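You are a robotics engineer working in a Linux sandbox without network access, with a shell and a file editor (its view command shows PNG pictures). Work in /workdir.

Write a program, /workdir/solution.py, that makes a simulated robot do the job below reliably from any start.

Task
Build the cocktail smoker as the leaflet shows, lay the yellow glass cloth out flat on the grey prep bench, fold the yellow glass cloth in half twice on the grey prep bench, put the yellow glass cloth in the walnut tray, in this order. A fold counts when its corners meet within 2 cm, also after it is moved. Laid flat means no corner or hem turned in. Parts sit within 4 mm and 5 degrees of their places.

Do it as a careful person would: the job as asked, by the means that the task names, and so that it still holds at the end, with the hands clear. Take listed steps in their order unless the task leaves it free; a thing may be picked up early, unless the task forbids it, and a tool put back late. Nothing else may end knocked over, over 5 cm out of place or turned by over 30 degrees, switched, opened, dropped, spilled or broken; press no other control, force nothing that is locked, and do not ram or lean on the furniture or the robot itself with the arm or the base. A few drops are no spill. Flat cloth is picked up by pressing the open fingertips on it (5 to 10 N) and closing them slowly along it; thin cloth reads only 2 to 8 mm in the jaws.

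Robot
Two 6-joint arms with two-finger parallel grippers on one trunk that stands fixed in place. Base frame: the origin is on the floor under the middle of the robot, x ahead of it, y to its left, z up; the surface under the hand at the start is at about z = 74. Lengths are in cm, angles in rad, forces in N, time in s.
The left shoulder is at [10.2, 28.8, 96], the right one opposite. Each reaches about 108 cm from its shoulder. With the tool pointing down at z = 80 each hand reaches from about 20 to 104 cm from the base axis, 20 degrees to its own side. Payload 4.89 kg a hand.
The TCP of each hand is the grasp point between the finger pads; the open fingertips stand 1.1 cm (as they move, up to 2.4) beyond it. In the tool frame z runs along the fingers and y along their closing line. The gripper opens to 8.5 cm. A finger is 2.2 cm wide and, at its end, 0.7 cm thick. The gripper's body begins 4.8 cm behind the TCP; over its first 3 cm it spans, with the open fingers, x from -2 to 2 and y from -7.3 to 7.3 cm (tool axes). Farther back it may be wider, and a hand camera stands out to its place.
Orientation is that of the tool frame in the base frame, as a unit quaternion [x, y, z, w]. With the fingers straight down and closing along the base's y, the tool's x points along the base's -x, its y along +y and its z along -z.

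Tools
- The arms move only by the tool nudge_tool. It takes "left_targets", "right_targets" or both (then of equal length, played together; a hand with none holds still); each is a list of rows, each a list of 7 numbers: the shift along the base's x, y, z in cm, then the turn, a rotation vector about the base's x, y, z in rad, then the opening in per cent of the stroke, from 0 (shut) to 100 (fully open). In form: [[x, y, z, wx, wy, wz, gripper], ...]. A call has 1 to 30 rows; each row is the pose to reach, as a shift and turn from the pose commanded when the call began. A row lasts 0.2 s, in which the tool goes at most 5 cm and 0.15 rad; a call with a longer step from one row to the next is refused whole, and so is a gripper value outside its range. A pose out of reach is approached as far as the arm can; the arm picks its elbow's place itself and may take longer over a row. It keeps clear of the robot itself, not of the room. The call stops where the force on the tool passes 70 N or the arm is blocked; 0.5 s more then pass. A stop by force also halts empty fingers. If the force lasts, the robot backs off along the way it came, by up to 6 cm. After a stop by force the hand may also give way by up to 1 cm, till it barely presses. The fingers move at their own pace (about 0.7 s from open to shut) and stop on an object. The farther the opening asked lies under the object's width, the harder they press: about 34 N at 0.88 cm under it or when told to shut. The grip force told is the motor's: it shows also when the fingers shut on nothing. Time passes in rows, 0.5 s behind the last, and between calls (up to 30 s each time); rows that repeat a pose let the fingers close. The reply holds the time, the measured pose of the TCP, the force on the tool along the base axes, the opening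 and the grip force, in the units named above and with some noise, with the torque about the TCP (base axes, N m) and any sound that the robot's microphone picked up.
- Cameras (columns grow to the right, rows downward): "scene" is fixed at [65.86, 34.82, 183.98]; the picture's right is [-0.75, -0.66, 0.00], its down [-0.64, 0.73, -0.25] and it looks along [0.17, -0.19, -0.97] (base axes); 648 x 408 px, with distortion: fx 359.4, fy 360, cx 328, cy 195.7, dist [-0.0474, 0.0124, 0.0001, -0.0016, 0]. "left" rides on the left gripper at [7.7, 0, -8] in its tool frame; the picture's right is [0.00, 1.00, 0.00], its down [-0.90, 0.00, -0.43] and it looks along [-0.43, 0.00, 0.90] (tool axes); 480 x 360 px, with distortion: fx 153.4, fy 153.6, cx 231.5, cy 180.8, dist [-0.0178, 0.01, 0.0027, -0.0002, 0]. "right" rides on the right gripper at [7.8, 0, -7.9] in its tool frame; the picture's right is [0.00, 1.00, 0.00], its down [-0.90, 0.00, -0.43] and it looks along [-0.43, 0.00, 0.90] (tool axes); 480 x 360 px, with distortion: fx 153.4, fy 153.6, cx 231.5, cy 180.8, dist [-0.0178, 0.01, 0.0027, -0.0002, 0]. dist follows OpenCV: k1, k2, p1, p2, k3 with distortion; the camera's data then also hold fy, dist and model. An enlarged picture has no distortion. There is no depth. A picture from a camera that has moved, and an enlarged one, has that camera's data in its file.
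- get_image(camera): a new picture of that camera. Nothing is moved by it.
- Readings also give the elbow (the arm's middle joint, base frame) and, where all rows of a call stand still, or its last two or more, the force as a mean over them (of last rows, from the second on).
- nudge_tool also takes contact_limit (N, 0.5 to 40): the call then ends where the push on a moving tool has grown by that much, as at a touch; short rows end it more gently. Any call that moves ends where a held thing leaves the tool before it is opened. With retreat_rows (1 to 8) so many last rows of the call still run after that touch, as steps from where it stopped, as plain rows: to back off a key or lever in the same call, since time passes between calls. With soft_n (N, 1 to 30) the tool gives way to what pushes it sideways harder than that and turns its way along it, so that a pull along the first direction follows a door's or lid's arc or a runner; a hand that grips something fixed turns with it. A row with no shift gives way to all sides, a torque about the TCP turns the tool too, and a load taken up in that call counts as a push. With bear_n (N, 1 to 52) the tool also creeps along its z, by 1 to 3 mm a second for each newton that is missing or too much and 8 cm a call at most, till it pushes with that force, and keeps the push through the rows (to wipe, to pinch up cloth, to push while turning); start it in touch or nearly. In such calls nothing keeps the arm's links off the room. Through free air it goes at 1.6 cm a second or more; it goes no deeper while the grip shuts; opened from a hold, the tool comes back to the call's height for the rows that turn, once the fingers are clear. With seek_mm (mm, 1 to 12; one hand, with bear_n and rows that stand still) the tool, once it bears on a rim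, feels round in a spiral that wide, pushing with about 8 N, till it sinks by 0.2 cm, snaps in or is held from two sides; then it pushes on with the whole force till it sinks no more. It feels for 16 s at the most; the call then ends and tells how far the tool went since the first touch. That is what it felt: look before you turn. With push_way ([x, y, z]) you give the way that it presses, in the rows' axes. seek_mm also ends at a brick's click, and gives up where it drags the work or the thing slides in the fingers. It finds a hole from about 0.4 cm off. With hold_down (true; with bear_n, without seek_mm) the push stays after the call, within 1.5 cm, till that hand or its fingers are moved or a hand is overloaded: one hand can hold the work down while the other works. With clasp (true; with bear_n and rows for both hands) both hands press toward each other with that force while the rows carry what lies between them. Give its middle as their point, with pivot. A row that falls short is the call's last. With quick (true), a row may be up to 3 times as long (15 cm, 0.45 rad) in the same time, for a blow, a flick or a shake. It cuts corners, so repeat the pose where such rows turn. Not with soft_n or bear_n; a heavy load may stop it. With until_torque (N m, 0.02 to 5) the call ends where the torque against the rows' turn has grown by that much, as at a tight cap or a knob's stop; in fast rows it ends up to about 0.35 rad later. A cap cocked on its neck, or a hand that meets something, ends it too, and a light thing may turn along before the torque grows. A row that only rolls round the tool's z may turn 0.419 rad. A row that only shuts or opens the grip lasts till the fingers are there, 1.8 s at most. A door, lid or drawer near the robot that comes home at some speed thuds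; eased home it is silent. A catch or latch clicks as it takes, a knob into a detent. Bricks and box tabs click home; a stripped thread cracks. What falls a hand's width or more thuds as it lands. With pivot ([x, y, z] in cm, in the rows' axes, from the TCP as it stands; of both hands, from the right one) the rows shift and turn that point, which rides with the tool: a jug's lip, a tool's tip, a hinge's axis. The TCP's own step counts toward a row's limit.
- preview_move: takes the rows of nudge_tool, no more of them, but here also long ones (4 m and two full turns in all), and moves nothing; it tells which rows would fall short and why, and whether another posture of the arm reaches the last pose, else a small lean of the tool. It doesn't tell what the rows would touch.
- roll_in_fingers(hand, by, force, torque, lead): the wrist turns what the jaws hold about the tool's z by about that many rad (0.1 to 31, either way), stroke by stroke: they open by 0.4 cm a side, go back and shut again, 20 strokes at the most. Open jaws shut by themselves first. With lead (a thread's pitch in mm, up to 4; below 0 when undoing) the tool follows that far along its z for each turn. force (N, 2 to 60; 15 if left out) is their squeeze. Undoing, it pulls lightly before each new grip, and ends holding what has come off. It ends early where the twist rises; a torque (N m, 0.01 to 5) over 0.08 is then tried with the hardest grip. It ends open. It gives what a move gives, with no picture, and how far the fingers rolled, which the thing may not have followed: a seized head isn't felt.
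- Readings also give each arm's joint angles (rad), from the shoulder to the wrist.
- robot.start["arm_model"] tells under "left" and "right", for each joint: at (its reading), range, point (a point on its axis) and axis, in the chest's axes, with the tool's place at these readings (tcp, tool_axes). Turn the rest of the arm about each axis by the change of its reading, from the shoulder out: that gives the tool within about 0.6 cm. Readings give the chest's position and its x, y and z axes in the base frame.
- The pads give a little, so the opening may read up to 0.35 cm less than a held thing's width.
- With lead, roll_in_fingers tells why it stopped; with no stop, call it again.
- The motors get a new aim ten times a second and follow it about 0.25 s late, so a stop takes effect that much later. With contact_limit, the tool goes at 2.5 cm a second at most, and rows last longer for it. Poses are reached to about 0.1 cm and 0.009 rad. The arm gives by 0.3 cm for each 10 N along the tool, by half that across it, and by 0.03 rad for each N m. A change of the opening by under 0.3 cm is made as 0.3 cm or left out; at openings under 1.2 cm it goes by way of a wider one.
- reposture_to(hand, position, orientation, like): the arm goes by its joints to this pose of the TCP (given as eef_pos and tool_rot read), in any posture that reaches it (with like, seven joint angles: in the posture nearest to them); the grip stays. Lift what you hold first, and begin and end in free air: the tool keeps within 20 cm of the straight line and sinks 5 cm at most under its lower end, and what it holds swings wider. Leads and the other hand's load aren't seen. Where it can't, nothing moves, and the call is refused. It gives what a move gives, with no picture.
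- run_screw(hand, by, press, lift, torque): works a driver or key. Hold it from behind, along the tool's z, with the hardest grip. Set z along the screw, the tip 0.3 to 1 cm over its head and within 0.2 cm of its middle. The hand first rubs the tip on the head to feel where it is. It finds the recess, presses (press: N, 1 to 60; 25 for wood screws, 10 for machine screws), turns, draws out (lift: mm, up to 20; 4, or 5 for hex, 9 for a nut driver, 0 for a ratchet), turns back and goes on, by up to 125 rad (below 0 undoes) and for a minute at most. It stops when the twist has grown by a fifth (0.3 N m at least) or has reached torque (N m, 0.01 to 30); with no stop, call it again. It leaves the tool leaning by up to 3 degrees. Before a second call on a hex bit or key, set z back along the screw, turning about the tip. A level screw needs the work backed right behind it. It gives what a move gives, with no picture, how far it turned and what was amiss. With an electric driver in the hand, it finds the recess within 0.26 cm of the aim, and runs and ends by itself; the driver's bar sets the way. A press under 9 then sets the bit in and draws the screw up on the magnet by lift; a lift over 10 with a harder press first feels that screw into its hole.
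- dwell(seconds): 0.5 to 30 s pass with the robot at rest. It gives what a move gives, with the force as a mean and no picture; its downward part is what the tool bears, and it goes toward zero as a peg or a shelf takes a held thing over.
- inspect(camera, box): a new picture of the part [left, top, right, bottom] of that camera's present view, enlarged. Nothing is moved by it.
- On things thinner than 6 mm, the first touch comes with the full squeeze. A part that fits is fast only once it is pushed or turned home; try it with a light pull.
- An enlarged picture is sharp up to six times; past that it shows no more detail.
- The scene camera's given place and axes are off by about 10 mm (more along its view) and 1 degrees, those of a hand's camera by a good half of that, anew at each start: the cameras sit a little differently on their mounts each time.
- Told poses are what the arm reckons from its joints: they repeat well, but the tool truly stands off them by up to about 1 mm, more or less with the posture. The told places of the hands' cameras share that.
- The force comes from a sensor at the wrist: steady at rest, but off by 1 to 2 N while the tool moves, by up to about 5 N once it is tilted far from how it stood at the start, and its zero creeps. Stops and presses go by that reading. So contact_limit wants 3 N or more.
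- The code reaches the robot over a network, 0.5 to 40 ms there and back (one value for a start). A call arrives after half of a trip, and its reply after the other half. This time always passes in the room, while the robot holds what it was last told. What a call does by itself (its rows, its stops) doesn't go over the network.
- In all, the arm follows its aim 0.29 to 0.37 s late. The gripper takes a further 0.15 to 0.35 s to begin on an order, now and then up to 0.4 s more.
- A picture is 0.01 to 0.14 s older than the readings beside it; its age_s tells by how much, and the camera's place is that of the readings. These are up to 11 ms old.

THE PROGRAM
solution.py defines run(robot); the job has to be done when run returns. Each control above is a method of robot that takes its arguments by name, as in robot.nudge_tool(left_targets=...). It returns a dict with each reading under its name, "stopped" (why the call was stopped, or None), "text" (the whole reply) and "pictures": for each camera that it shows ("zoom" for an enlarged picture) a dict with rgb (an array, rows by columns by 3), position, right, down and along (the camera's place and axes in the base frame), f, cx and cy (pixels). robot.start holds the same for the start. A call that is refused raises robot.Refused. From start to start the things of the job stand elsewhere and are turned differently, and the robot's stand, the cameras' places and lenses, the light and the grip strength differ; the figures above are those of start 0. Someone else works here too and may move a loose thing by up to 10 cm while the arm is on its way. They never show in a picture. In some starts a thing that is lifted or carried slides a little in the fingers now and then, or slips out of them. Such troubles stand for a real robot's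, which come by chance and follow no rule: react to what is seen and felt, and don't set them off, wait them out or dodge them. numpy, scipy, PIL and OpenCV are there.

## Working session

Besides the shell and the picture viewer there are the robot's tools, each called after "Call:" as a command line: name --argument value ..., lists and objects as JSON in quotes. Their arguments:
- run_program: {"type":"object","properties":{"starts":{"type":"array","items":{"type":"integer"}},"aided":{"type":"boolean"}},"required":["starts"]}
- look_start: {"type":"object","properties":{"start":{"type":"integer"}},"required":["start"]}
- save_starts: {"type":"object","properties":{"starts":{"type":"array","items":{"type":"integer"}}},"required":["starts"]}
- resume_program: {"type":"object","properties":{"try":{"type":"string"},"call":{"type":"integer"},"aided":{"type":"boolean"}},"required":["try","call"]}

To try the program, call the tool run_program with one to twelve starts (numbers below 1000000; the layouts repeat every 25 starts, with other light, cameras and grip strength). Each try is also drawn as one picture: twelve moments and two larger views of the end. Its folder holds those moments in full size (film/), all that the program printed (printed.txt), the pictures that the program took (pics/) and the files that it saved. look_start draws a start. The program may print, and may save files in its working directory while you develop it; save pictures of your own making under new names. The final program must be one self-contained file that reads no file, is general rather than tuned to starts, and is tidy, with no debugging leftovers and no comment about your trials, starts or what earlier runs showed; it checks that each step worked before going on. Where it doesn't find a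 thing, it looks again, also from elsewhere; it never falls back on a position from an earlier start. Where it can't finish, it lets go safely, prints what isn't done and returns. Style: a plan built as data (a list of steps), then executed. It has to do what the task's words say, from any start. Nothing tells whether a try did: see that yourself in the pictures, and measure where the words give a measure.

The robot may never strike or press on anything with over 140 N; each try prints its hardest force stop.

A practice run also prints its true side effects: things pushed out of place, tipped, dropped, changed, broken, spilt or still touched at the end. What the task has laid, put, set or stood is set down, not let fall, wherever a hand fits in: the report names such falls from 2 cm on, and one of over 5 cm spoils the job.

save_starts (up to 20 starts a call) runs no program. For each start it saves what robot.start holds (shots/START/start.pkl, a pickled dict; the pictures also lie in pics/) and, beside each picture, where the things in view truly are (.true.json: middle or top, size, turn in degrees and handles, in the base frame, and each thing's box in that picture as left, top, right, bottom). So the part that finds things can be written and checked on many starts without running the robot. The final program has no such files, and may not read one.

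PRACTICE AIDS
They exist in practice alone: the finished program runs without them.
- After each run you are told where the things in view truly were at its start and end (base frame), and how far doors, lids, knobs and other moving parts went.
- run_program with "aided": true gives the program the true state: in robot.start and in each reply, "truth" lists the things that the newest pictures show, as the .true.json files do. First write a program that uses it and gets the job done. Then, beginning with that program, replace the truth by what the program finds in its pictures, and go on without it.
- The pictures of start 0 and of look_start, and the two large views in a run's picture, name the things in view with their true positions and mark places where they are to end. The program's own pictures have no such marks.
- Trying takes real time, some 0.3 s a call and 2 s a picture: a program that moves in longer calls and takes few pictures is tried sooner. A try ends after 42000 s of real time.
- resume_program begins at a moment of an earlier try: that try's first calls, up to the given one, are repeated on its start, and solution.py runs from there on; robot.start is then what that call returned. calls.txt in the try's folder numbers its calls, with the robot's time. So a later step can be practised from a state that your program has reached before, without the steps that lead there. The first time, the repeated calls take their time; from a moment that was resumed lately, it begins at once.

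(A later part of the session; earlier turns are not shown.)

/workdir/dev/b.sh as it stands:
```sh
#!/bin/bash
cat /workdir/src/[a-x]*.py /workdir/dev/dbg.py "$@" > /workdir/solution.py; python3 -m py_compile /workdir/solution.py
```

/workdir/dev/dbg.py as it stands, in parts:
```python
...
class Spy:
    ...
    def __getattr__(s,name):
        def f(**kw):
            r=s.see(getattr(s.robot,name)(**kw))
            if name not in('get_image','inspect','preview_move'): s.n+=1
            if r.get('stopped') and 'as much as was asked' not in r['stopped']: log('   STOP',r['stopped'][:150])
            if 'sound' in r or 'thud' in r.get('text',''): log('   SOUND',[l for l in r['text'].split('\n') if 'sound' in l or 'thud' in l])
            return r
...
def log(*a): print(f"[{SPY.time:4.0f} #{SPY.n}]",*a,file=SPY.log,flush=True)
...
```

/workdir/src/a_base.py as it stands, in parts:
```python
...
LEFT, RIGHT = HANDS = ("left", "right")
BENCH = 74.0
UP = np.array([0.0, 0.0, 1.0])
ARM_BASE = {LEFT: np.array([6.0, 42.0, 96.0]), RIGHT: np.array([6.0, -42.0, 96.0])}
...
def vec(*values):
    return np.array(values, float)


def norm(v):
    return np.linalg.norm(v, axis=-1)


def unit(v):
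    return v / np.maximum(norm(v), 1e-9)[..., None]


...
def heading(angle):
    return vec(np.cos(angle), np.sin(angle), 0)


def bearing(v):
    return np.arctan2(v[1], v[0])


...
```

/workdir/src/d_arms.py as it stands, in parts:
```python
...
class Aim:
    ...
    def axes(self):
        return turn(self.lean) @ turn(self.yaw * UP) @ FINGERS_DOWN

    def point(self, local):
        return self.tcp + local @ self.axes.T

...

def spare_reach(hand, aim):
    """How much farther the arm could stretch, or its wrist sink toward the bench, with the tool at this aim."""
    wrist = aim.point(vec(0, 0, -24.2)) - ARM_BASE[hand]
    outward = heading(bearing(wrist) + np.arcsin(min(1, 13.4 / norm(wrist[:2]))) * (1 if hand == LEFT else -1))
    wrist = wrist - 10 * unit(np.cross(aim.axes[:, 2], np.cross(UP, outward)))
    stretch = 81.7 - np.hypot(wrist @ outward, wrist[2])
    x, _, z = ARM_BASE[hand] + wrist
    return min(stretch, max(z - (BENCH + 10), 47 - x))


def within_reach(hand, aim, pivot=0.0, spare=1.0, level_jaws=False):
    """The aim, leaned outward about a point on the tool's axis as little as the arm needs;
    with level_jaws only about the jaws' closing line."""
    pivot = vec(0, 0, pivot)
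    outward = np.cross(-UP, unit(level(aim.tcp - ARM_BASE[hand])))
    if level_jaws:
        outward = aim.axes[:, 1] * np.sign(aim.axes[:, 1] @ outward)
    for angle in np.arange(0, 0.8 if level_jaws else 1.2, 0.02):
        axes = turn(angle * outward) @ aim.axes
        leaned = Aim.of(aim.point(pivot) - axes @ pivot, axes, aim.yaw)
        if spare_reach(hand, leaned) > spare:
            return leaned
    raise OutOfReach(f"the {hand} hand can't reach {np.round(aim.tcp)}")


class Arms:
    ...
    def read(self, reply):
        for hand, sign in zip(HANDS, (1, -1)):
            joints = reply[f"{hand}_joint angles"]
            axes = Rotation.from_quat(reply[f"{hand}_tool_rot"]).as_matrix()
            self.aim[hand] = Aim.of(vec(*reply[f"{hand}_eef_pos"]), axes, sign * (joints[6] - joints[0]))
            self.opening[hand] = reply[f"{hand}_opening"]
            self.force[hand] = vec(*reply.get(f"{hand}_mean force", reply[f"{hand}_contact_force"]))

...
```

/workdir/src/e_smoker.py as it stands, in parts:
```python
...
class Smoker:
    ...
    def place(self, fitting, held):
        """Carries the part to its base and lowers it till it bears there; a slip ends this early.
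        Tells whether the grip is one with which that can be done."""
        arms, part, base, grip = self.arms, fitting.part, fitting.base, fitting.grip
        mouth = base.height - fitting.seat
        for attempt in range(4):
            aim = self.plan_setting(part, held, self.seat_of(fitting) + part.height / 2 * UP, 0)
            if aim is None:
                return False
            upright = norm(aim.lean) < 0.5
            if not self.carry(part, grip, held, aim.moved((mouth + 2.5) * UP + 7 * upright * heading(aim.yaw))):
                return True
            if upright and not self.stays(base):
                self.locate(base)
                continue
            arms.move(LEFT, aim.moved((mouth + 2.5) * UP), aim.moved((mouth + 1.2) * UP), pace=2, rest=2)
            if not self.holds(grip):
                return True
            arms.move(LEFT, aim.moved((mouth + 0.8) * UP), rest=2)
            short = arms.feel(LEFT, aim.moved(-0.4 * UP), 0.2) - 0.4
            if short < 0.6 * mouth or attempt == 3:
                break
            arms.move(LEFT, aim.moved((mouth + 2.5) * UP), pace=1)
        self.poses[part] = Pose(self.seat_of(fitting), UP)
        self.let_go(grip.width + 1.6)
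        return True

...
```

```bash
cd /workdir; cat src/g_cloth.py
```

```text
# ---------------------------------------------------------------- handling the cloth

TIP = finger_length(0.5)
SIDE = {LEFT: 1, RIGHT: -1}
PARKED = {LEFT: Aim(vec(62, 42, 104)), RIGHT: Aim(vec(58, -36, 104))}
HEAP_PINCH, FLAT_PINCH, PINCH_INSET = 3.8, 4.4, 1.1
FACE_OPENING, FACE_PITCH, FACE_INSET, DROOP = 6.6, 1.1, 2.2, 3.4
HEM_OVERHANG, CORNER_OVERHANG, EDGE_GAP = 2.7, 3.7, 0.5
PACKET = CLOTH / 2
# Ways of a held corner, from the middle of the cloth's place; on the high one the cloth hangs free first
LOW_TRAIL = ((-7, -19, 31), (0, -30, 16))
HIGH_TRAIL = ((-3, -2, 40), (-3, 8, 50), (-3, 4, 40), (-3, -6, 22), (-3, -25, 13))
# How far behind its end, and how high, the held hem goes while the flat cloth is laid down
LAYING_WAY = ((30, 33.3), (28.8, 24.5), (23.8, 20.3), (15, 13.3), (6.3, 5.8), (0, 0.8))
# How far beyond the bench's edge, how high and how rolled the hands go while they draw the cloth over that edge
DRAWING_WAY = ((3, 41, 0.2), (-6, 41, 0), (-6, 6, 0), (4, 3, -0.3), (24, 1.7, -0.45))
# How far beyond the crease and how high, as shares of the flap's length, and how rolled the hands go in a fold;
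# the crease of a single layer rolls into place from a slack flap, the stiffer one of two layers needs a taut flap
LIFTING_WAY = ((-0.48, 0.95, 0.45), (-0.33, 0.95, 0))
SLACK_ARC = ((0.5, 0.56, -0.3),)
TAUT_ARC = ((0.5, 0.78, -0.2), (0.83, 0.47, -0.4))


class Rumpled(Trouble):
    """The cloth has slipped from a hand or lost its shape."""

    def __init__(self):
        super().__init__("the cloth slipped or lost its shape")


def touching(hand, tip, yaw, lean=(0.0, 0.0, 0.0), level_jaws=False):
    """The aim that has the shut fingertips at tip."""
    aim = Aim(tip, yaw, lean)
    return within_reach(hand, aim.moved(-TIP * aim.axes[:, 2]), TIP, 1.2, level_jaws)


def pitched(hand, tip, toward, pitch):
    """The aim for a grip on the cloth's faces, with the fingers pitched toward a bearing."""
    return touching(hand, tip, toward - SIDE[hand] * np.pi / 2, -pitch * heading(toward + np.pi / 2))


def reaches(hand, tip, yaw=0.0, level_jaws=False):
    try:
        return norm(touching(hand, tip, yaw, level_jaws=level_jaws).lean) <= 0.7
    except Trouble:
        return False


@dataclass(frozen=True)
class Bar:
    """The line between the fingertips of both hands, with its bearing from the right hand to the left. The left and
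    the right hand are each twisted against that bearing, splayed with the wrist outward and rolled with it ahead."""
    middle: np.ndarray
    bearing: float
    length: float
    twist: np.ndarray
    splay: np.ndarray
    roll: np.ndarray

    @property
    def ahead(self):
        return heading(self.bearing + np.pi / 2)

    def tip(self, hand):
        return self.middle + SIDE[hand] * self.length / 2 * heading(self.bearing)

    def aims(self):
        aims = {}
        for hand, twist, splay, roll in zip(HANDS, self.twist, self.splay, self.roll):
            upright = Aim(self.tip(hand), self.bearing + twist)
            axes = turn(-roll * heading(self.bearing)) @ turn(SIDE[hand] * splay * self.ahead) @ upright.axes
            aim = Aim.of(upright.tcp, axes, upright.yaw)
            aims[hand] = touching(hand, aim.tcp, aim.yaw, aim.lean)
        return aims

    def moved(self, shift):
        return replace(self, middle=self.middle + shift)

    def at(self, middle, roll):
        return replace(self, middle=middle, roll=np.full(2, roll))

    def drawn_in(self):
        """The bar, brought as much nearer to the robot as the hands need."""
        for shift in np.arange(0, 20, 0.5):
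            bar = self.moved(vec(-shift, 0, 0))
            if all(reaches(hand, bar.tip(hand)) for hand in HANDS):
                break
        return bar

    def toward(self, other, steps):
        """The bars on the way to another."""
        return [replace(other, **{key: (1 - share) * getattr(self, key) + share * getattr(other, key)
                                  for key in ("middle", "bearing", "length", "splay", "roll")})
                for share in np.arange(1, steps + 1) / steps]


@dataclass(frozen=True)
class Fold:
    """A fold across a piece so long and wide. Before it, fingertips that far ahead of the piece's middle
    spin the piece by an angle and draw it to the bench's edge. The hands that take it there are splayed so, go
    through an arc and let go off the mark by allowance, for the flap's fall and the bulge of an earlier crease."""
    size: np.ndarray
    lead: float
    spin: float
    splay: np.ndarray
    arc: tuple
    allowance: np.ndarray


FIRST_FOLD = Fold(CLOTH, 14, 0, vec(-0.1, 0.1), SLACK_ARC, vec(-0.35, 0, 0))
SECOND_FOLD = Fold(vec(CLOTH[1], CLOTH[0] / 2), 0, -np.pi / 2, vec(0.1, 0.15), TAUT_ARC, vec(-0.5, 0.3, 0))


class Cloth:
    """Lays the cloth flat, folds it and puts it away."""

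    def __init__(self, arms, smoker):
        self.arms, self.smoker = arms, smoker
        self.edge = self.room = self.stack = self.place = self.lane = self.view = None

    # Seeing

    def park(self, hand):
        self.arms.grip[hand] = STROKE
        self.arms.travel(hand, PARKED[hand])

    def view_from(self, hand, x, y, z=BENCH + 0.2):
        """The map of a level that the hand's camera gives from high above a place."""
        self.arms.grip[hand] = STROKE
        self.arms.travel(hand, within_reach(hand, Aim(vec(x, y, BENCH + 30))))
        return TopView(self.arms.zoom(hand, (70, 0, 400, 250)).mounted(self.arms.mount[hand]), z)

    def look(self, x=78):
        """The cloth's outline, seen from above where it was last and else from elsewhere."""
        self.park(RIGHT)
        last = self.view.outline.box.middle[1] if self.view else 8
        for place in ((x, np.clip(last, 2, 30)), (78, -5), (78, 25), (78, 45)):
            view = self.view_from(LEFT, *place)
            if view.outline:
                self.view = view
                return view.outline
        raise Trouble("the cloth wasn't found")

    def choose_place(self):
        """Finds where there is room for the flat cloth, between the tray and the smoker."""
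        y, stack = self.look().box.middle[1], self.smoker.poses[RING].foot
        self.edge, low, high = TopView(self.arms.overview(LEFT)).free_strip(y)
        self.stack, self.room = stack, vec(low, min(high, stack[1] - SLATE_RADIUS) if stack[1] > y else high)
        self.place = Box(vec(self.edge + CLOTH[0] / 2 + 2.5, self.free_y(10, CLOTH[1] / 2 + 3.5), BENCH), 0, CLOTH)
        self.lane = self.free_y(min(5, stack[1] - 31), CLOTH[1] / 2 + 2)

    def free_y(self, wish, margin):
        """The y nearest to a wish that keeps a margin to the things on both sides, as far as there is room."""
        spare = max(0, np.ptp(self.room) / 2 - margin)
        return np.clip(wish, self.room.mean() - spare, self.room.mean() + spare)

    def find_tray(self):
        for place in ((76, -28), (82, -10), (78, -48)):
            tray = self.view_from(RIGHT, *place, TRAY_SEEN_AT).tray(self.edge)
            if tray:
                return tray
        raise Trouble("the tray wasn't found")

    # Gripping and dragging

    def come_down(self, hand, aim, opening):
        """Brings the fingertips just above an aim on the bench; where they meet something higher, they rise again."""
        self.arms.grip[hand] = opening
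        above = within_reach(hand, aim.moved(4.5 * UP), TIP, spare=0.3)
        self.arms.travel(hand, above)
        if self.arms.feel(hand, aim, 0.5, 6) > 1.2:
            self.arms.move(hand, above)
            raise Rumpled

    def holds(self, hand):
        return self.arms.grip[hand] == 0 and 0.1 < self.arms.opening[hand] < 1.6

    def carry(self, way, pace=2.0, **options):
        """Moves the hands, which hold the cloth, through bars or {hand: aim}."""
        way = [goal.aims() if isinstance(goal, Bar) else goal for goal in way]
        stopped = self.arms.follow(way, pace=pace, **options)
        if (stopped and "contact_limit" not in options) or not all(self.holds(hand) for hand in way[0]):
            raise Rumpled

    def stretch(self, bar, pace, force):
        """Parts the hands toward a longer bar till the hem between them is taut; gives the length that they reach."""
        self.carry([bar], pace=pace, contact_limit=force)
        return norm(self.arms.aim[LEFT].point(TIP * UP) - self.arms.aim[RIGHT].point(TIP * UP))

    def let_go(self, shifts, opening):
        """Opens the jaws, draws each hand off the cloth by its shift and raises it."""
        arms = self.arms
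        arms.play({hand: [(arms.aim[hand], opening)] * 4 for hand in shifts})
        arms.follow([{hand: within_reach(hand, arms.aim[hand].moved(shift + height * UP), TIP, 0.3)
                      for hand, shift in shifts.items()} for height in (1.5, 8)], pace=1.5)
        for hand in sorted(shifts, reverse=True):
            arms.move(hand, within_reach(hand, arms.aim[hand].raised_to(CLEAR_HEIGHT), TIP, 0.3))

    def put_down(self):
        """Clears the empty hands away and trails what is still held out on the bench."""
        arms = self.arms
        holder = next((hand for hand in HANDS if self.holds(hand)), None)
        for hand in HANDS:
            if hand != holder:
                if arms.grip[hand] < STROKE - 0.5:
                    self.let_go({hand: -3 * arms.aim[hand].axes[:, 2]}, max(3, arms.opening[hand]))
                self.park(hand)
        if holder:
            way = [touching(holder, self.place.middle + shift, 0) for shift in ((2, 0, 41), (6, 0, 25), (-12, 0, 1))]
            arms.move(holder, within_reach(holder, arms.aim[holder].raised_to(BENCH + 30), TIP, 0.3), *way, pace=3)
            self.let_go({holder: np.zeros(3)}, 3)
            self.park(holder)

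    def drag(self, hand, aim, opening, way, force):
        """Sets the fingertips on the cloth at an aim and drags it through a way of (shift, spin)."""
        arms = self.arms
        self.park(LEFT if hand == RIGHT else RIGHT)
        self.come_down(hand, aim.moved(1.5 * UP), opening)
        arms.feel(hand, aim.moved(-UP), 0.5, 3)
        first = arms.aim[hand]
        aims = [first] * 2
        for shift, spin in way:
            last, goal = aims[-1], replace(first.moved(shift), yaw=first.yaw + spin)
            count = 1 + int(max(norm(goal.tcp - last.tcp) / 0.8, abs(goal.yaw - last.yaw) / 0.1))
            aims += [last.toward(goal, (i + 1) / count) for i in range(count)]
        arms.press({hand: aims}, force, [opening] * len(aims))
        arms.move(hand, within_reach(hand, arms.aim[hand].moved(6 * UP), TIP, 0.3))

    def shove(self, box, middle, spin, lead):
        """Moves the whole piece by two open fingertips; it is spun where it has room on all sides."""
        way = [(middle - box.middle, spin)]
        if abs(spin) > 0.3:
            radius = norm(box.size) / 2 + 1
            pivot = vec(self.edge + radius, self.free_y(box.middle[1], radius), BENCH) - box.middle
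            way = [(pivot, 0), (pivot, spin)] + way
        point = box.middle - lead * box.axes[0]
        way = [(shift + (turn(angle * UP) - np.eye(3)) @ (point - box.middle), angle) for shift, angle in way]
        yaw = wrap(box.bearing + (0 if lead else np.pi / 2) + spin / 2, np.pi) - spin / 2
        self.drag(LEFT, Aim(at_height(point, BENCH + finger_length(STROKE)), yaw), STROKE, way, 4)

    def inspect_piece(self, size, slack):
        """The box of the cloth, which has to be a rectangle of this size."""
        box = self.look(self.edge + 10).box
        if np.abs(box.size - size).max() > slack:
            raise Rumpled
        return box

    def overhang(self):
        """How far the cloth is seen to jut over the bench's edge."""
        return self.edge - self.view.outline.rim[:, 0].min()

    def draw_in(self):
        """Draws what juts over the edge, where it droops out of sight, onto the bench; gives the whole outline."""
        for _ in range(4):
            if self.overhang() < -0.2:
                break
            box = self.view.outline.box
            self.shove(box, box.middle + vec(5, 0, 0), 0, 0)
            self.look()
        return self.view.outline

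    def bring_to_edge(self, size, turned, overhang, y, spin, lead=0):
        """Shoves the piece, which has to be spun by about that angle, till it lies so turned and juts over the edge.
        Gives the box that it would fill if it didn't droop."""
        for _ in range(4):
            box = self.draw_in().box
            spin += wrap(turned - box.bearing - spin, np.pi)
            self.shove(box, vec(self.edge - overhang + Box(0, turned, box.size).corners[:, 0].max(), y, BENCH), spin, lead)
            seen, spin = self.inspect_piece(size, size[0] / 6), 0
            if self.overhang() > 1.2 and abs(seen.bearing - turned) * size[1] < 1.1 and abs(seen.middle[1] - y) < 2.5:
                return Box(seen.middle + (seen.size[0] - box.size[0]) / 2 * seen.axes[0], seen.bearing, box.size)
        raise Rumpled

    def take_by_faces(self, aims, overhang):
        """Takes what juts over the bench's edge: the lower finger rises under it, then stays while the jaws shut.
        Where a hand gets nothing, both withdraw. Tells whether the cloth is held."""
        arms = self.arms

        def opened(opening, back=0.0, height=0.0):
            return {hand: aim.moved(opening / 2 * aim.axes[:, 1] * np.sign(aim.axes[2, 1]) + vec(-back, 0, height)
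                                    + (TIP - finger_length(opening)) * aim.axes[:, 2]) for hand, aim in aims.items()}

        outside = [opened(FACE_OPENING, overhang + 1.5, height) for height in (7, -DROOP)]
        for hand, aim in outside[0].items():
            arms.grip[hand] = FACE_OPENING
            arms.travel(hand, replace(aim.moved(14 * UP), lean=0.3 * aim.lean))
        arms.follow(outside, pace=3)
        if arms.follow([opened(FACE_OPENING, 0, -DROOP), opened(FACE_OPENING)], pace=0.5, contact_limit=8):
            self.edge -= 0.3
        else:
            openings = [*np.arange(FACE_OPENING, 1.1, -0.6), 0, 0, 0, 0]
            arms.play({hand: [(opened(opening)[hand], opening) for opening in openings] for hand in aims})
            if all(self.holds(hand) for hand in aims):
                return True
            arms.jaws(2, *aims)
        arms.follow([{hand: arms.aim[hand].moved(vec(-overhang - 1.5, 0, height)) for hand in aims} for height in (0, 10)])
        return False

    # Laying flat

    def take_corner(self, hand, corners, opening):
        """Pinches the first corner within reach, along the hem that leads from it to the other hand.
        Tells whether it is held."""
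        arms = self.arms
        for corner in corners:
            hem, yaw = corner.inward - SIDE[hand] * np.pi / 4, wrap(corner.inward + SIDE[hand] * np.pi / 4)
            tip = at_height(corner.point + (opening / 2 + 0.2) * heading(hem) + PINCH_INSET * heading(yaw), BENCH)
            yaw = yaw if abs(yaw) < 2.3 else wrap(yaw, np.pi)
            if reaches(hand, tip, yaw, level_jaws=True):
                break
        else:
            return False
        shy = 0.5 * (norm(level(self.stack - tip)) < 19) * np.sign(heading(yaw) @ (tip - self.stack))
        aim = touching(hand, tip, yaw, shy * heading(yaw + np.pi / 2), level_jaws=True)
        self.come_down(hand, aim.moved((0.2 + 1.1 * np.sin(norm(aim.lean))) * UP), opening)
        openings = [opening, *np.arange(opening, 1.25, -1.1), 1.2, 0]
        arms.press({hand: [arms.aim[hand]] * len(openings)}, 7, openings)
        arms.move(hand, aim.moved(3 * UP), pace=2, rest=2)
        return self.holds(hand)

    def take_two_corners(self):
        """Takes one corner, trails the cloth from it and takes with the other hand a corner whose hem leads there."""
        arms, middle = self.arms, self.place.middle

        def doubt(corner):
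            line = arms.aim[RIGHT].tcp - corner.point
            astray = abs(abs(wrap(corner.inward - bearing(line))) - np.pi / 4)
            return corner.flaw + 4 * max(0, astray - 0.35) + 0.2 * max(0, 27 - norm(line))

        self.park(LEFT)
        if not self.take_corner(RIGHT, self.view.corners, HEAP_PINCH):
            raise Rumpled
        for trail, yaw, most_doubt in ((LOW_TRAIL, 0, 1.7), (HIGH_TRAIL, 0, 2.2), (HIGH_TRAIL, -1.5, np.inf)):
            self.park(LEFT)
            way = [touching(RIGHT, middle + shift, yaw, vec(0.3, 0, 0)) for shift in trail]
            self.carry([{RIGHT: aim} for aim in (arms.aim[RIGHT].moved(5 * UP), *way)], pace=3)
            view = self.view_from(LEFT, middle[0] - 4, middle[1] + 2)
            least_y = max(way[-1].tcp[1] + 15, self.room[0] + 1)
            corners = [corner for corner in view.corners if corner.point[1] > least_y and doubt(corner) < most_doubt]
            if self.take_corner(LEFT, sorted(corners, key=doubt), FLAT_PINCH):
                return
        raise Rumpled

    def spread(self):
        """Takes two corners, stretches the hem between them and lays the cloth down from it."""
        arms = self.arms
        self.take_two_corners()
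        bar = Bar(vec(self.edge + 15, self.place.middle[1] - 6, BENCH + 30), np.pi / 2, 17,
                  np.full(2, -np.pi / 2), vec(0.3, 0.3), vec(0, 0))
        self.carry([bar], pace=3)
        bar = replace(bar, length=self.stretch(replace(bar, length=CLOTH[0] - 4), 0.32, 3.5) - 1)
        end = Bar(self.place.middle + vec(0, CLOTH[1] / 2 - 1.5, 0), 0, bar.length + 0.5, bar.twist, vec(0, 0), vec(0, -0.55))
        way = [end.moved(vec(0, -behind, height)).drawn_in() for behind, height in LAYING_WAY]
        self.carry([bar, *bar.toward(replace(way[0], length=bar.length), 10)], pace=2.5)
        self.carry(way[1:], pace=1.5)
        # Opening while they bear down and part, the jaws draw their pleats out
        openings = vec(0, 0, 1.2, 2.3, 3.4, 4.5, 5.4)
        arms.press({hand: [arms.aim[hand].moved(vec(0.37 * SIDE[hand] * opening, 0, 0)) for opening in openings]
                    for hand in HANDS}, 4, openings)
        self.let_go({hand: -3 * arms.aim[hand].axes[:, 2] for hand in HANDS}, openings[-1])

    def draw_over_edge(self, bar):
        """Hangs the cloth, held by a short hem, before the bench and draws it up over the edge, which strokes it flat."""
        y = self.lane
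        way = [bar.at(vec(self.edge + ahead, y, BENCH + height), roll) for ahead, height, roll in DRAWING_WAY]
        self.carry([bar.at(vec(self.edge + 5, y, BENCH + 20), 0.5), *way], pace=3)
        self.let_go({hand: vec(1, 0, 0) for hand in HANDS}, 2.5)
        length, rest = finger_length(STROKE), vec(15, 0, 0)
        end = within_reach(LEFT, Aim(vec(self.edge + 35, y, BENCH + length)), length, 0.3, level_jaws=True)
        self.drag(LEFT, end.moved(-rest), STROKE, [(rest, 0)], 4)

    def turn_over(self):
        self.draw_over_edge(self.take_near_end(FIRST_FOLD)[1])
        self.look()
        return self.draw_in()

    def lay_flat(self):
        """Spreads the cloth and turns it over twice, till it is a whole rectangle."""
        for _ in range(10):
            try:
                self.look()
                if self.draw_in().area < 0.8 * CLOTH.prod():
                    self.spread()
                    continue
                self.turn_over()
                outline = self.turn_over()
                if outline.misfit < 1 and outline.area > 0.98 * CLOTH.prod():
                    return
            except Rumpled:
                self.put_down()
        raise Trouble("the cloth doesn't lie flat")

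    # Folding

    def take_near_end(self, fold):
        """Brings the piece's near end over the edge and takes it at both sides; gives its box and the hands' bar."""
        for spin in (fold.spin, 0, 0):
            box = self.bring_to_edge(fold.size, 0, HEM_OVERHANG, self.lane, spin, fold.lead)
            bar = Bar(vec(self.edge - EDGE_GAP, box.corners[1:3, 1].mean(), BENCH + 0.1), np.pi / 2,
                      box.size[1] - 2 * FACE_INSET, vec(-np.pi, 0), fold.splay, np.full(2, FACE_PITCH))
            if self.take_by_faces(bar.aims(), HEM_OVERHANG):
                self.carry([bar.at(bar.middle + 2.5 * UP, 1.0)])
                return box, bar
            self.look(self.edge + 10)
        raise Rumpled

    def fold(self, fold):
        """Lifts the near end, which draws the far one within reach, and turns it over onto that."""
        box, bar = self.take_near_end(fold)
        half = fold.size[0] / 2
        depth = bar.middle[0] - box.corners[1:3, 0].mean()
        flap = half - depth
        crease = vec(self.edge + 23.4 - half, bar.middle[1], BENCH)
        way = [bar.at(crease + flap * vec(ahead, 0, height), roll) for ahead, height, roll in LIFTING_WAY]
        self.carry(way, pace=1.8)
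        length = self.stretch(replace(way[-1], length=bar.length + 2.4), 0.12, 3) - 0.1
        guess = crease + vec(half, 0, 0)
        far = TopView(self.arms.close_up(LEFT, guess, 20)).far_end(guess, box.size[1])
        if not far:
            raise Rumpled
        onward = heading(far[1])
        crease = far[0] - half * onward + fold.allowance
        bar = replace(bar, bearing=bar.bearing + far[1] + box.bearing, length=length)
        way = [bar.at(crease + flap * (ahead * onward + height * UP), roll) for ahead, height, roll in fold.arc]
        self.carry([*way, bar.at(crease + flap * onward + 1.7 * UP, -0.45)], pace=1.5)
        self.let_go({hand: onward for hand in HANDS}, 2.5)
        self.inspect_piece(vec(fold.size[1], half), 1.8)

    # Putting away

    def take_open_corner(self):
        """Turns the packet's four loose corners over the edge and takes them; gives the tips' place."""
        slant = bearing(PACKET)
        for spin in (-np.pi / 2 - slant, 0, 0):
            box = self.bring_to_edge(PACKET, -slant, CORNER_OVERHANG, self.free_y(0, 14), spin)
            tip = vec(self.edge - EDGE_GAP, min(box.corners, key=lambda corner: corner[0])[1], BENCH + 0.1)
            self.park(LEFT)
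            if self.take_by_faces({RIGHT: pitched(RIGHT, tip, 0, FACE_PITCH)}, CORNER_OVERHANG):
                return tip
            self.look(self.edge + 10)
        raise Rumpled

    def put_away(self):
        """Lifts the packet by its loose corners and trails it along its diagonal into the tray."""
        arms, hang = self.arms, norm(PACKET) - CORNER_OVERHANG
        tray = self.find_tray()
        tip = self.take_open_corner()
        self.carry([{RIGHT: pitched(RIGHT, tip + vec(ahead, 0, height), 0, pitch)}
                    for ahead, height, pitch in ((0, 3, 1), (5, 12, 0.5), (12, hang + 7, 0))])
        self.carry([{RIGHT: pitched(RIGHT, tray.middle + vec(6, -6, hang + 7), 0, 0)}], pace=2.5)
        tray = TopView(arms.plain(RIGHT), TRAY_SEEN_AT).tray(self.edge) or tray
        toward = tray.bearing + bearing(PACKET)
        end = tray.middle + (norm(PACKET) / 2 - hang) * heading(toward) + 0.6 * UP
        way = [{RIGHT: pitched(RIGHT, end + behind * heading(toward) + height * UP, toward, pitch)}
               for behind, height, pitch in ((hang + 7, hang + 6, 0), (hang + 7, hang + 2.5, 0), (hang - 2, hang - 2, 0),
                                             (hang / 2 - 1, hang / 2 - 0.5, 0.3), (0, 1.5, 0.55))]
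        self.carry(way, pace=1.5)
        self.let_go({RIGHT: -heading(toward)}, 2.5)
        outline = self.view_from(RIGHT, *tray.middle[:2], BENCH + 1).outline
        if not outline or tray.excess(outline.rim).max() > 0 or np.abs(outline.box.size - PACKET - 0.5).max() > 2:
            raise Rumpled
```

```bash
cd /workdir; cat src/f_view.py; cat dev/dbg2.py dev/r17.py
```

```text
# ---------------------------------------------------------------- seeing the cloth and the tray

CLOTH = vec(39.5, 27.3)
TRAY, TRAY_SEEN_AT = vec(31.0, 25.0), BENCH + 2
QUADRANTS = np.array([(1, 1), (-1, 1), (-1, -1), (1, -1)])


@dataclass(frozen=True)
class Box:
    """A rectangle on the bench; its long side, size[0], runs along its bearing."""
    middle: np.ndarray
    bearing: float
    size: np.ndarray

    @property
    def axes(self):
        return np.array([heading(self.bearing), heading(self.bearing + np.pi / 2)])

    @property
    def corners(self):
        return self.middle + QUADRANTS * self.size / 2 @ self.axes

    def excess(self, points):
        """How far points lie outside the rectangle; below zero inside it."""
        return (np.abs((points - self.middle) @ self.axes.T) - self.size / 2).max(-1)


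@dataclass(frozen=True)
class Corner:
    """A corner of an outline, the bearing into the cloth there, and how unlike a hemmed corner it is."""
    point: np.ndarray
    inward: float
    flaw: float


@dataclass(frozen=True)
class Outline:
    """The cloth's outline from above, as evenly spaced points in anticlockwise order."""
    rim: np.ndarray
    SPACING = 0.1

    @staticmethod
    def through(points):
        points = ndimage.gaussian_filter1d(points, 1.0, axis=0, mode="wrap")
        points = np.vstack([points, points[:1]])
        run = np.concatenate([[0], np.cumsum(norm(np.diff(points, axis=0)))])
        steps = np.arange(0, run[-1], Outline.SPACING)
        outline = Outline(np.column_stack([np.interp(steps, run, values) for values in points.T]))
        return outline if outline.area > 0 else Outline(outline.rim[::-1])

    @cached_property
    def area(self):
        return np.cross(self.rim, np.roll(self.rim, -1, 0))[:, 2].sum() / 2

    @cached_property
    def box(self):
        """The rectangle along which most of the outline runs."""
        steps = np.roll(self.rim, -10, 0) - np.roll(self.rim, 10, 0)
        outward = bearing(steps.T) - np.pi / 2
        angle = np.angle(np.exp(4j * outward).sum()) / 4
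        sides = np.round((outward - angle) / (np.pi / 2)) % 4
        normals = [heading(angle + side * np.pi / 2) for side in range(4)]
        reach = vec(*(np.median(self.rim[sides == side] @ normal) for side, normal in enumerate(normals)))
        size = reach[:2] + reach[2:]
        return Box(reach @ normals / 2 + BENCH * UP, wrap(angle + np.pi / 2 * size.argmax(), np.pi), np.sort(size)[::-1])

    @cached_property
    def misfit(self):
        """How far the outline strays from its box at the most, or stays away from a corner of it."""
        return max(np.abs(self.box.excess(self.rim)).max(), norm(self.box.corners[:, None] - self.rim).min(1).max())

    def bends(self):
        """For each sharp bend: where its straightened sides meet, their directions, and how crooked they are."""
        count = len(self.rim)
        back, on = (np.roll(self.rim, steps, 0) - self.rim for steps in (25, -25))
        angles = np.arctan2(np.cross(on, back)[:, 2], (on * back).sum(1)) % (2 * np.pi)
        for i in np.flatnonzero((angles == ndimage.minimum_filter1d(angles, 30, mode="wrap")) & (angles < 2.3)):
            runs = [self.rim[(i + sign * np.arange(5, 33)) % count] for sign in (-1, 1)]
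            middles = [run.mean(0) for run in runs]
            sides = [unit(np.linspace(-1, 1, len(run)) @ run) for run in runs]
            crooked = max(np.cross(run, side)[:, 2].std() for run, side in zip(runs, sides))
            sine = np.cross(*sides)[2]
            if sine < -0.5:
                yield middles[0] + sides[0] * np.cross(middles[1] - middles[0], sides[1])[2] / sine, sides, crooked


class TopView:
    """A picture redrawn as a map of one level over the bench."""
    CELL = 0.15
    X, Y = np.arange(48, 112, CELL), np.arange(-70, 70, CELL)

    def __init__(self, picture, z=BENCH + 0.2):
        self.grid = np.dstack([*np.meshgrid(self.X, self.Y, indexing="ij"), np.full((len(self.X), len(self.Y)), z)])
        self.seen = picture.shows(self.grid)
        self.light, self.red, self.yellow = np.moveaxis(sample(picture.shades, picture.pixels(self.grid)), 2, 0)
        self.dye = self.yellow - 1.3 * self.red
        self.dye -= np.percentile(self.dye[self.seen], 45)
        self.cloth = (self.dye > 0.2) & self.seen

    def values(self, shade, points):
        return sample(shade, (points[..., [1, 0]] - vec(self.Y[0], self.X[0])) / self.CELL)

    @cached_property
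    def corners(self):
        """The outline's bends, those first that look most like a hemmed corner which lies flat and free."""
        corners, steps = [], np.arange(0.5, 3.6, self.CELL)
        for point, sides, crooked in self.outline.bends() if self.outline else ():
            patch = point + steps[:, None, None] * sides[0] + steps[:, None] * sides[1]
            faded = np.median(self.dye[self.cloth]) - self.values(self.dye, patch).min()
            flaws = (abs(angle_between(*sides) - np.pi / 2) / 0.45, crooked / 0.06,
                     self.values(self.light, patch).std() / 0.03, faded / 0.25)
            corners.append(Corner(point, bearing(sum(sides)), sum(flaws)))
        return sorted(corners, key=lambda corner: corner.flaw)

    @cached_property
    def outline(self):
        """The outline of the largest yellow patch, if there is one of some size."""
        contours = cv2.findContours(self.cloth.astype(np.uint8), cv2.RETR_EXTERNAL, cv2.CHAIN_APPROX_NONE)[0]
        columns, rows = max(contours, key=cv2.contourArea, default=np.zeros((1, 1, 2), int))[:, 0].T
        outline = Outline.through(at_height(self.grid[0, 0], BENCH) + self.CELL * np.column_stack([rows, columns, 0 * rows]))
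        return outline if len(rows) > 200 and outline.area > 60 else None

    def far_end(self, guess, width):
        """The middle of the far end of a piece so wide, and the piece's bearing, if that end lies near a guess."""
        rim = self.outline.rim - guess if self.outline else np.zeros((0, 3))
        end = rim[(np.abs(rim[:, 1]) < 0.3 * width) & (np.abs(rim[:, 0]) < 5)]
        if len(end) * Outline.SPACING < 0.5 * width:
            return None
        slope, x = np.polyfit(end[:, 1], end[:, 0], 1)
        side = rim[(np.abs(rim[:, 1] - width / 2) < 4) & (np.abs(rim[:, 0] - x + 4.5) < 2.5)]
        if len(side) * Outline.SPACING < 3:
            return None
        y = np.median(side[:, 1] + slope * (side[:, 0] - x)) - width / 2
        return guess + vec(x + slope * y, y, 0), -slope

    def free_strip(self, y):
        """The bench's near edge, and the span of y round that one in which nothing but the cloth lies."""
        red, yellow = (shade - np.median(shade[self.seen & ~self.cloth]) for shade in (self.red, self.yellow))
        wooden = (red > 0.07) & (yellow < 2.5 * red) & self.seen
        taken = ndimage.binary_opening(wooden & ~ndimage.binary_dilation(self.cloth, iterations=12), iterations=2)
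        band = np.abs(self.Y - y) < 12
        floor = taken[:, band].sum(1) > 0.5 * self.seen[:, band].sum(1)
        edge = self.X[floor & (self.X < 70)].max(initial=55)
        blocked = self.Y[taken[(self.X > edge + 3) & (self.X < edge + CLOTH[0] + 3)].sum(0) > 6]
        return edge, blocked[blocked < y].max(initial=y - 25), blocked[blocked > y].min(initial=y + 25)

    def tray(self, edge):
        """The tray's box, if a walnut patch of its size shows beyond the bench's near edge; the cloth may hide some."""
        step, on_bench = 2, self.seen & (self.X > edge + 0.5)[:, None]
        bare = on_bench & ~self.cloth & (self.light > np.percentile(self.light[on_bench & ~self.cloth], 65))
        red, yellow = (shade - np.median(shade[bare]) for shade in (self.red, self.yellow))
        walnut = (red > 0.09) & (red < 0.55) & (yellow > 0) & (yellow < red + 0.1)
        walnut = np.where(ndimage.binary_dilation(self.cloth, iterations=3), 0.7, walnut) * on_bench
        walnut = walnut[::step, ::step].astype(np.float32)
        offsets = np.dstack([*np.mgrid[-80:81, -80:81], np.zeros((161, 161))]) * step * self.CELL
        fits = []
        for angle in np.radians(np.arange(-90, 90, 3)):
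            outside = Box(0, angle, TRAY).excess(offsets)
            on, off = np.clip(-outside, 0, 1), np.clip(outside, 0, 1) * (outside < 2.5)
            response = cv2.filter2D(walnut, -1, on / on.sum() - off / off.sum(), borderType=cv2.BORDER_CONSTANT)
            fits.append((response.max(), angle, self.grid[::step, ::step].reshape(-1, 3)[response.argmax()]))
        likeness, angle, middle = max(fits, key=lambda entry: entry[0])
        return Box(at_height(middle, BENCH), angle, TRAY) if likeness > 0.55 else None

import json
P=json.load(open('/workdir/dev/par.json'))
def R4():
    SPY.get_image(camera='scene'); return rel([(1,0),(2,0),(3,0)])+' '+str(gaps())
def hook(cls,name,after=None,before=None):
    f=getattr(cls,name)
    def g(self,*a,**k):
        if before: before(self,*a,**k)
        try: r=f(self,*a,**k)
        except (Rumpled,Trouble) as e: log('RAISE',name,repr(e)); raise
        if after: after(self,r,*a,**k)
        return r
    setattr(cls,name,g)
def cshow(s,r,*a,**k):
    o=r.outline
    if o is None: return log('look: no outline')
    t=(corners_true()[0].tolist(),corners_true()[1]) if 'yellow glass cloth' in SPY.truth else ''
    log(f'look area {o.area:.0f} box {o.box.middle[:2]} {o.box.bearing:.2f} {o.box.size} m{o.misfit:.2f}',[(c.point[:2].round(1).tolist(),round(float(c.flaw),1)) for c in r.corners[:4]],'TRUE',t)
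hook(Cloth,'view_from',cshow)
hook(Cloth,'choose_place',lambda s,r,*a:log('PLACE',s.edge,s.room,s.place.middle))
def pinched(s,r,h,c,o):
    if s.arms.grip[h]: return log('PINCH',h,'9.9')
    t=''
    if AIDED():
        SPY.get_image(camera='scene'); d=norm(corners_true()[0]-s.arms.aim[h].point(TIP*UP)); t=f"c{d.argmin()}@{d.min():.1f}"
    log('PINCH',h,s.arms.opening[h],t,s.arms.aim[h].tcp)
hook(Cloth,'take_corner',pinched)
hook(Cloth,'spread',lambda s,r:log('SPREAD'))
hook(Cloth,'draw_in',lambda s,r:log('AREA',round(r.area)) if r.area>600 or r.misfit>2 else 0)
hook(Cloth,'put_down',before=lambda s:log('PUTDOWN',s.arms.opening))
def quality(s):
    o=s.view.outline; t=''
    if AIDED():
        C,op=corners_true(); d=[norm(C[i]-C[j]) for i,j in ((0,1),(2,3),(0,3),(1,2),(0,2),(1,3))]
        t=f"{np.round(np.array(d)-[39.5,39.5,27.3,27.3,48,48],1)} z{(C[:,2]-74.1).round(1)}"
    return f"{o.area:.0f} m{o.misfit:.2f} {t}"
hook(Cloth,'turn_over',lambda s,r:log('TURNED',quality(s)))
hook(Cloth,'shove',before=lambda s,b,m,spin,l:log('SHOVE',(m-b.middle)[:2],round(spin,2)))
hook(Cloth,'lay_flat',lambda s,r:log('FLAT',quality(s)))
hook(Cloth,'find_tray',lambda s,r:log('TRAY',r.middle[:2],round(r.bearing,2),*([SPY.truth['walnut tray']['centre'],SPY.truth['walnut tray']['yaw']+90] if 'walnut tray' in SPY.truth else [])))
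AIDED=lambda:'yellow glass cloth' in SPY.truth
hook(Cloth,'take_by_faces',lambda s,r,aims,o:log('FACES',r,[s.arms.opening[h] for h in aims],R4() if AIDED() and P.get('verbose') else ''))
def layers():
    C,_=corners_true(); return ' '.join(str(np.round(C[i]-C[3],1)[:2]) for i in (2,1,0))+f" z{C[[3,2,1,0],2].argsort()}"
def edge_hook(s,r,*a,**k):
    t=''
    if AIDED():
        C,_=corners_true(); t=C[np.argsort(C[:,0])].round(1).tolist()
    log('EDGE',np.round(s.edge-np.sort(r.corners[:,0])[:2],1),round(s.edge-s.view.outline.rim[:,0].min(),1),r.corners[:,:2].round(1).tolist(),t)
hook(Cloth,'bring_to_edge',edge_hook)
def folded(s,r,f):
    t=(rel([(1,0),(2,3)]) if f.lead else layers()) if AIDED() else ''
    log('FOLD',t,max(gaps()) if AIDED() and not f.lead else '',s.view.outline.box.size)
hook(Cloth,'fold',folded)
hook(Cloth,'put_away',lambda s,r:log('STOWED',*((layers(),max(gaps())) if AIDED() else ())))
_fe=TopView.far_end
def fe(s,g,w):
    r=_fe(s,g,w); log('far',g[:2],r,corners_true()[0].tolist() if AIDED() else ''); return r
TopView.far_end=fe
for _k in ('HEAP_PINCH','FLAT_PINCH','PINCH_INSET','FLOP'):
    if _k in P: globals()[_k]=P[_k][START%len(P[_k])] if isinstance(P[_k],list) else P[_k]
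if 'arc2' in P: SECOND_FOLD=replace(SECOND_FOLD,arc=P['arc2'])
FOLDS=(FIRST_FOLD,SECOND_FOLD)
_run=run
def added(s,r,f): log('ADDED',f.part.name)
hook(Smoker,'add',added)
hook(Smoker,'pick',lambda s,r,part,g,p,**k:log('PICK',part.name,r is not None))
def built(s):
    SPY.get_image(camera='scene'); log('SMOKER',stack_errors() if AIDED() else ''); CHECK[0]=1
hook(Cloth,'choose_place',lambda s,r:pickle.dump((s.arms.mount[LEFT],s.edge,s.room,s.stack,s.place.middle),open(f'/workdir/dev/state_{START}.pkl','wb')),built)
def run(robot):
    global SPY
    robot=SPY=Spy(robot)
    try: _run(robot)
    except Exception as e: print('CRASH',repr(e)); log(traceback.format_exc())
```

```bash
cd /workdir; python3 - <<'E'
import re
p='src/d_arms.py'; s=open(p).read()
old=s[s.index('def spare_reach'):s.index('def within_reach')]
new='''def spare_reach(hand, aim):
    """How much farther the arm could stretch, its wrist sink toward the bench, or its fingers swing sideways
    toward the forearm, with the tool at this aim."""
    fingers, wrist = aim.axes[:, 2], aim.point(vec(0, 0, -24.2)) - ARM_BASE[hand]
    outward = heading(bearing(wrist) + np.arcsin(min(1, 13.4 / norm(wrist[:2]))) * (1 if hand == LEFT else -1))
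    sideways = np.cross(UP, outward)
    wrist = wrist - 10 * unit(np.cross(fingers, sideways))
    stretch = 81.7 - np.hypot(wrist @ outward, wrist[2])
    x, _, z = ARM_BASE[hand] + wrist
    return min(stretch, max(z - (BENCH + 10), 47 - x), 20 * (0.78 - abs(fingers @ sideways)))


'''
s=s.replace(old,new); open(p,'w').write(s)
p='src/e_smoker.py'; s=open(p).read()
s=s.replace("if short < 0.6 * mouth or attempt == 3:","if short < 0.6 * mouth or not upright or attempt == 3:")
open(p,'w').write(s)
p='dev/dbg.py'; s=open(p).read()
s=s.replace("            if 'sound' in r","            if name=='nudge_tool' and 'out of reach' in r['text']: log('   SHORT',[l for l in r['text'].split('\\n') if 'out of reach' in l],[f.name for f in traceback.extract_stack()[-9:-1]])\n            if 'sound' in r")
open(p,'w').write(s)
E
echo '{}' > dev/par.json; dev/b.sh dev/r4.py dev/dbg2.py dev/r17.py
```

```text
(no output)
```

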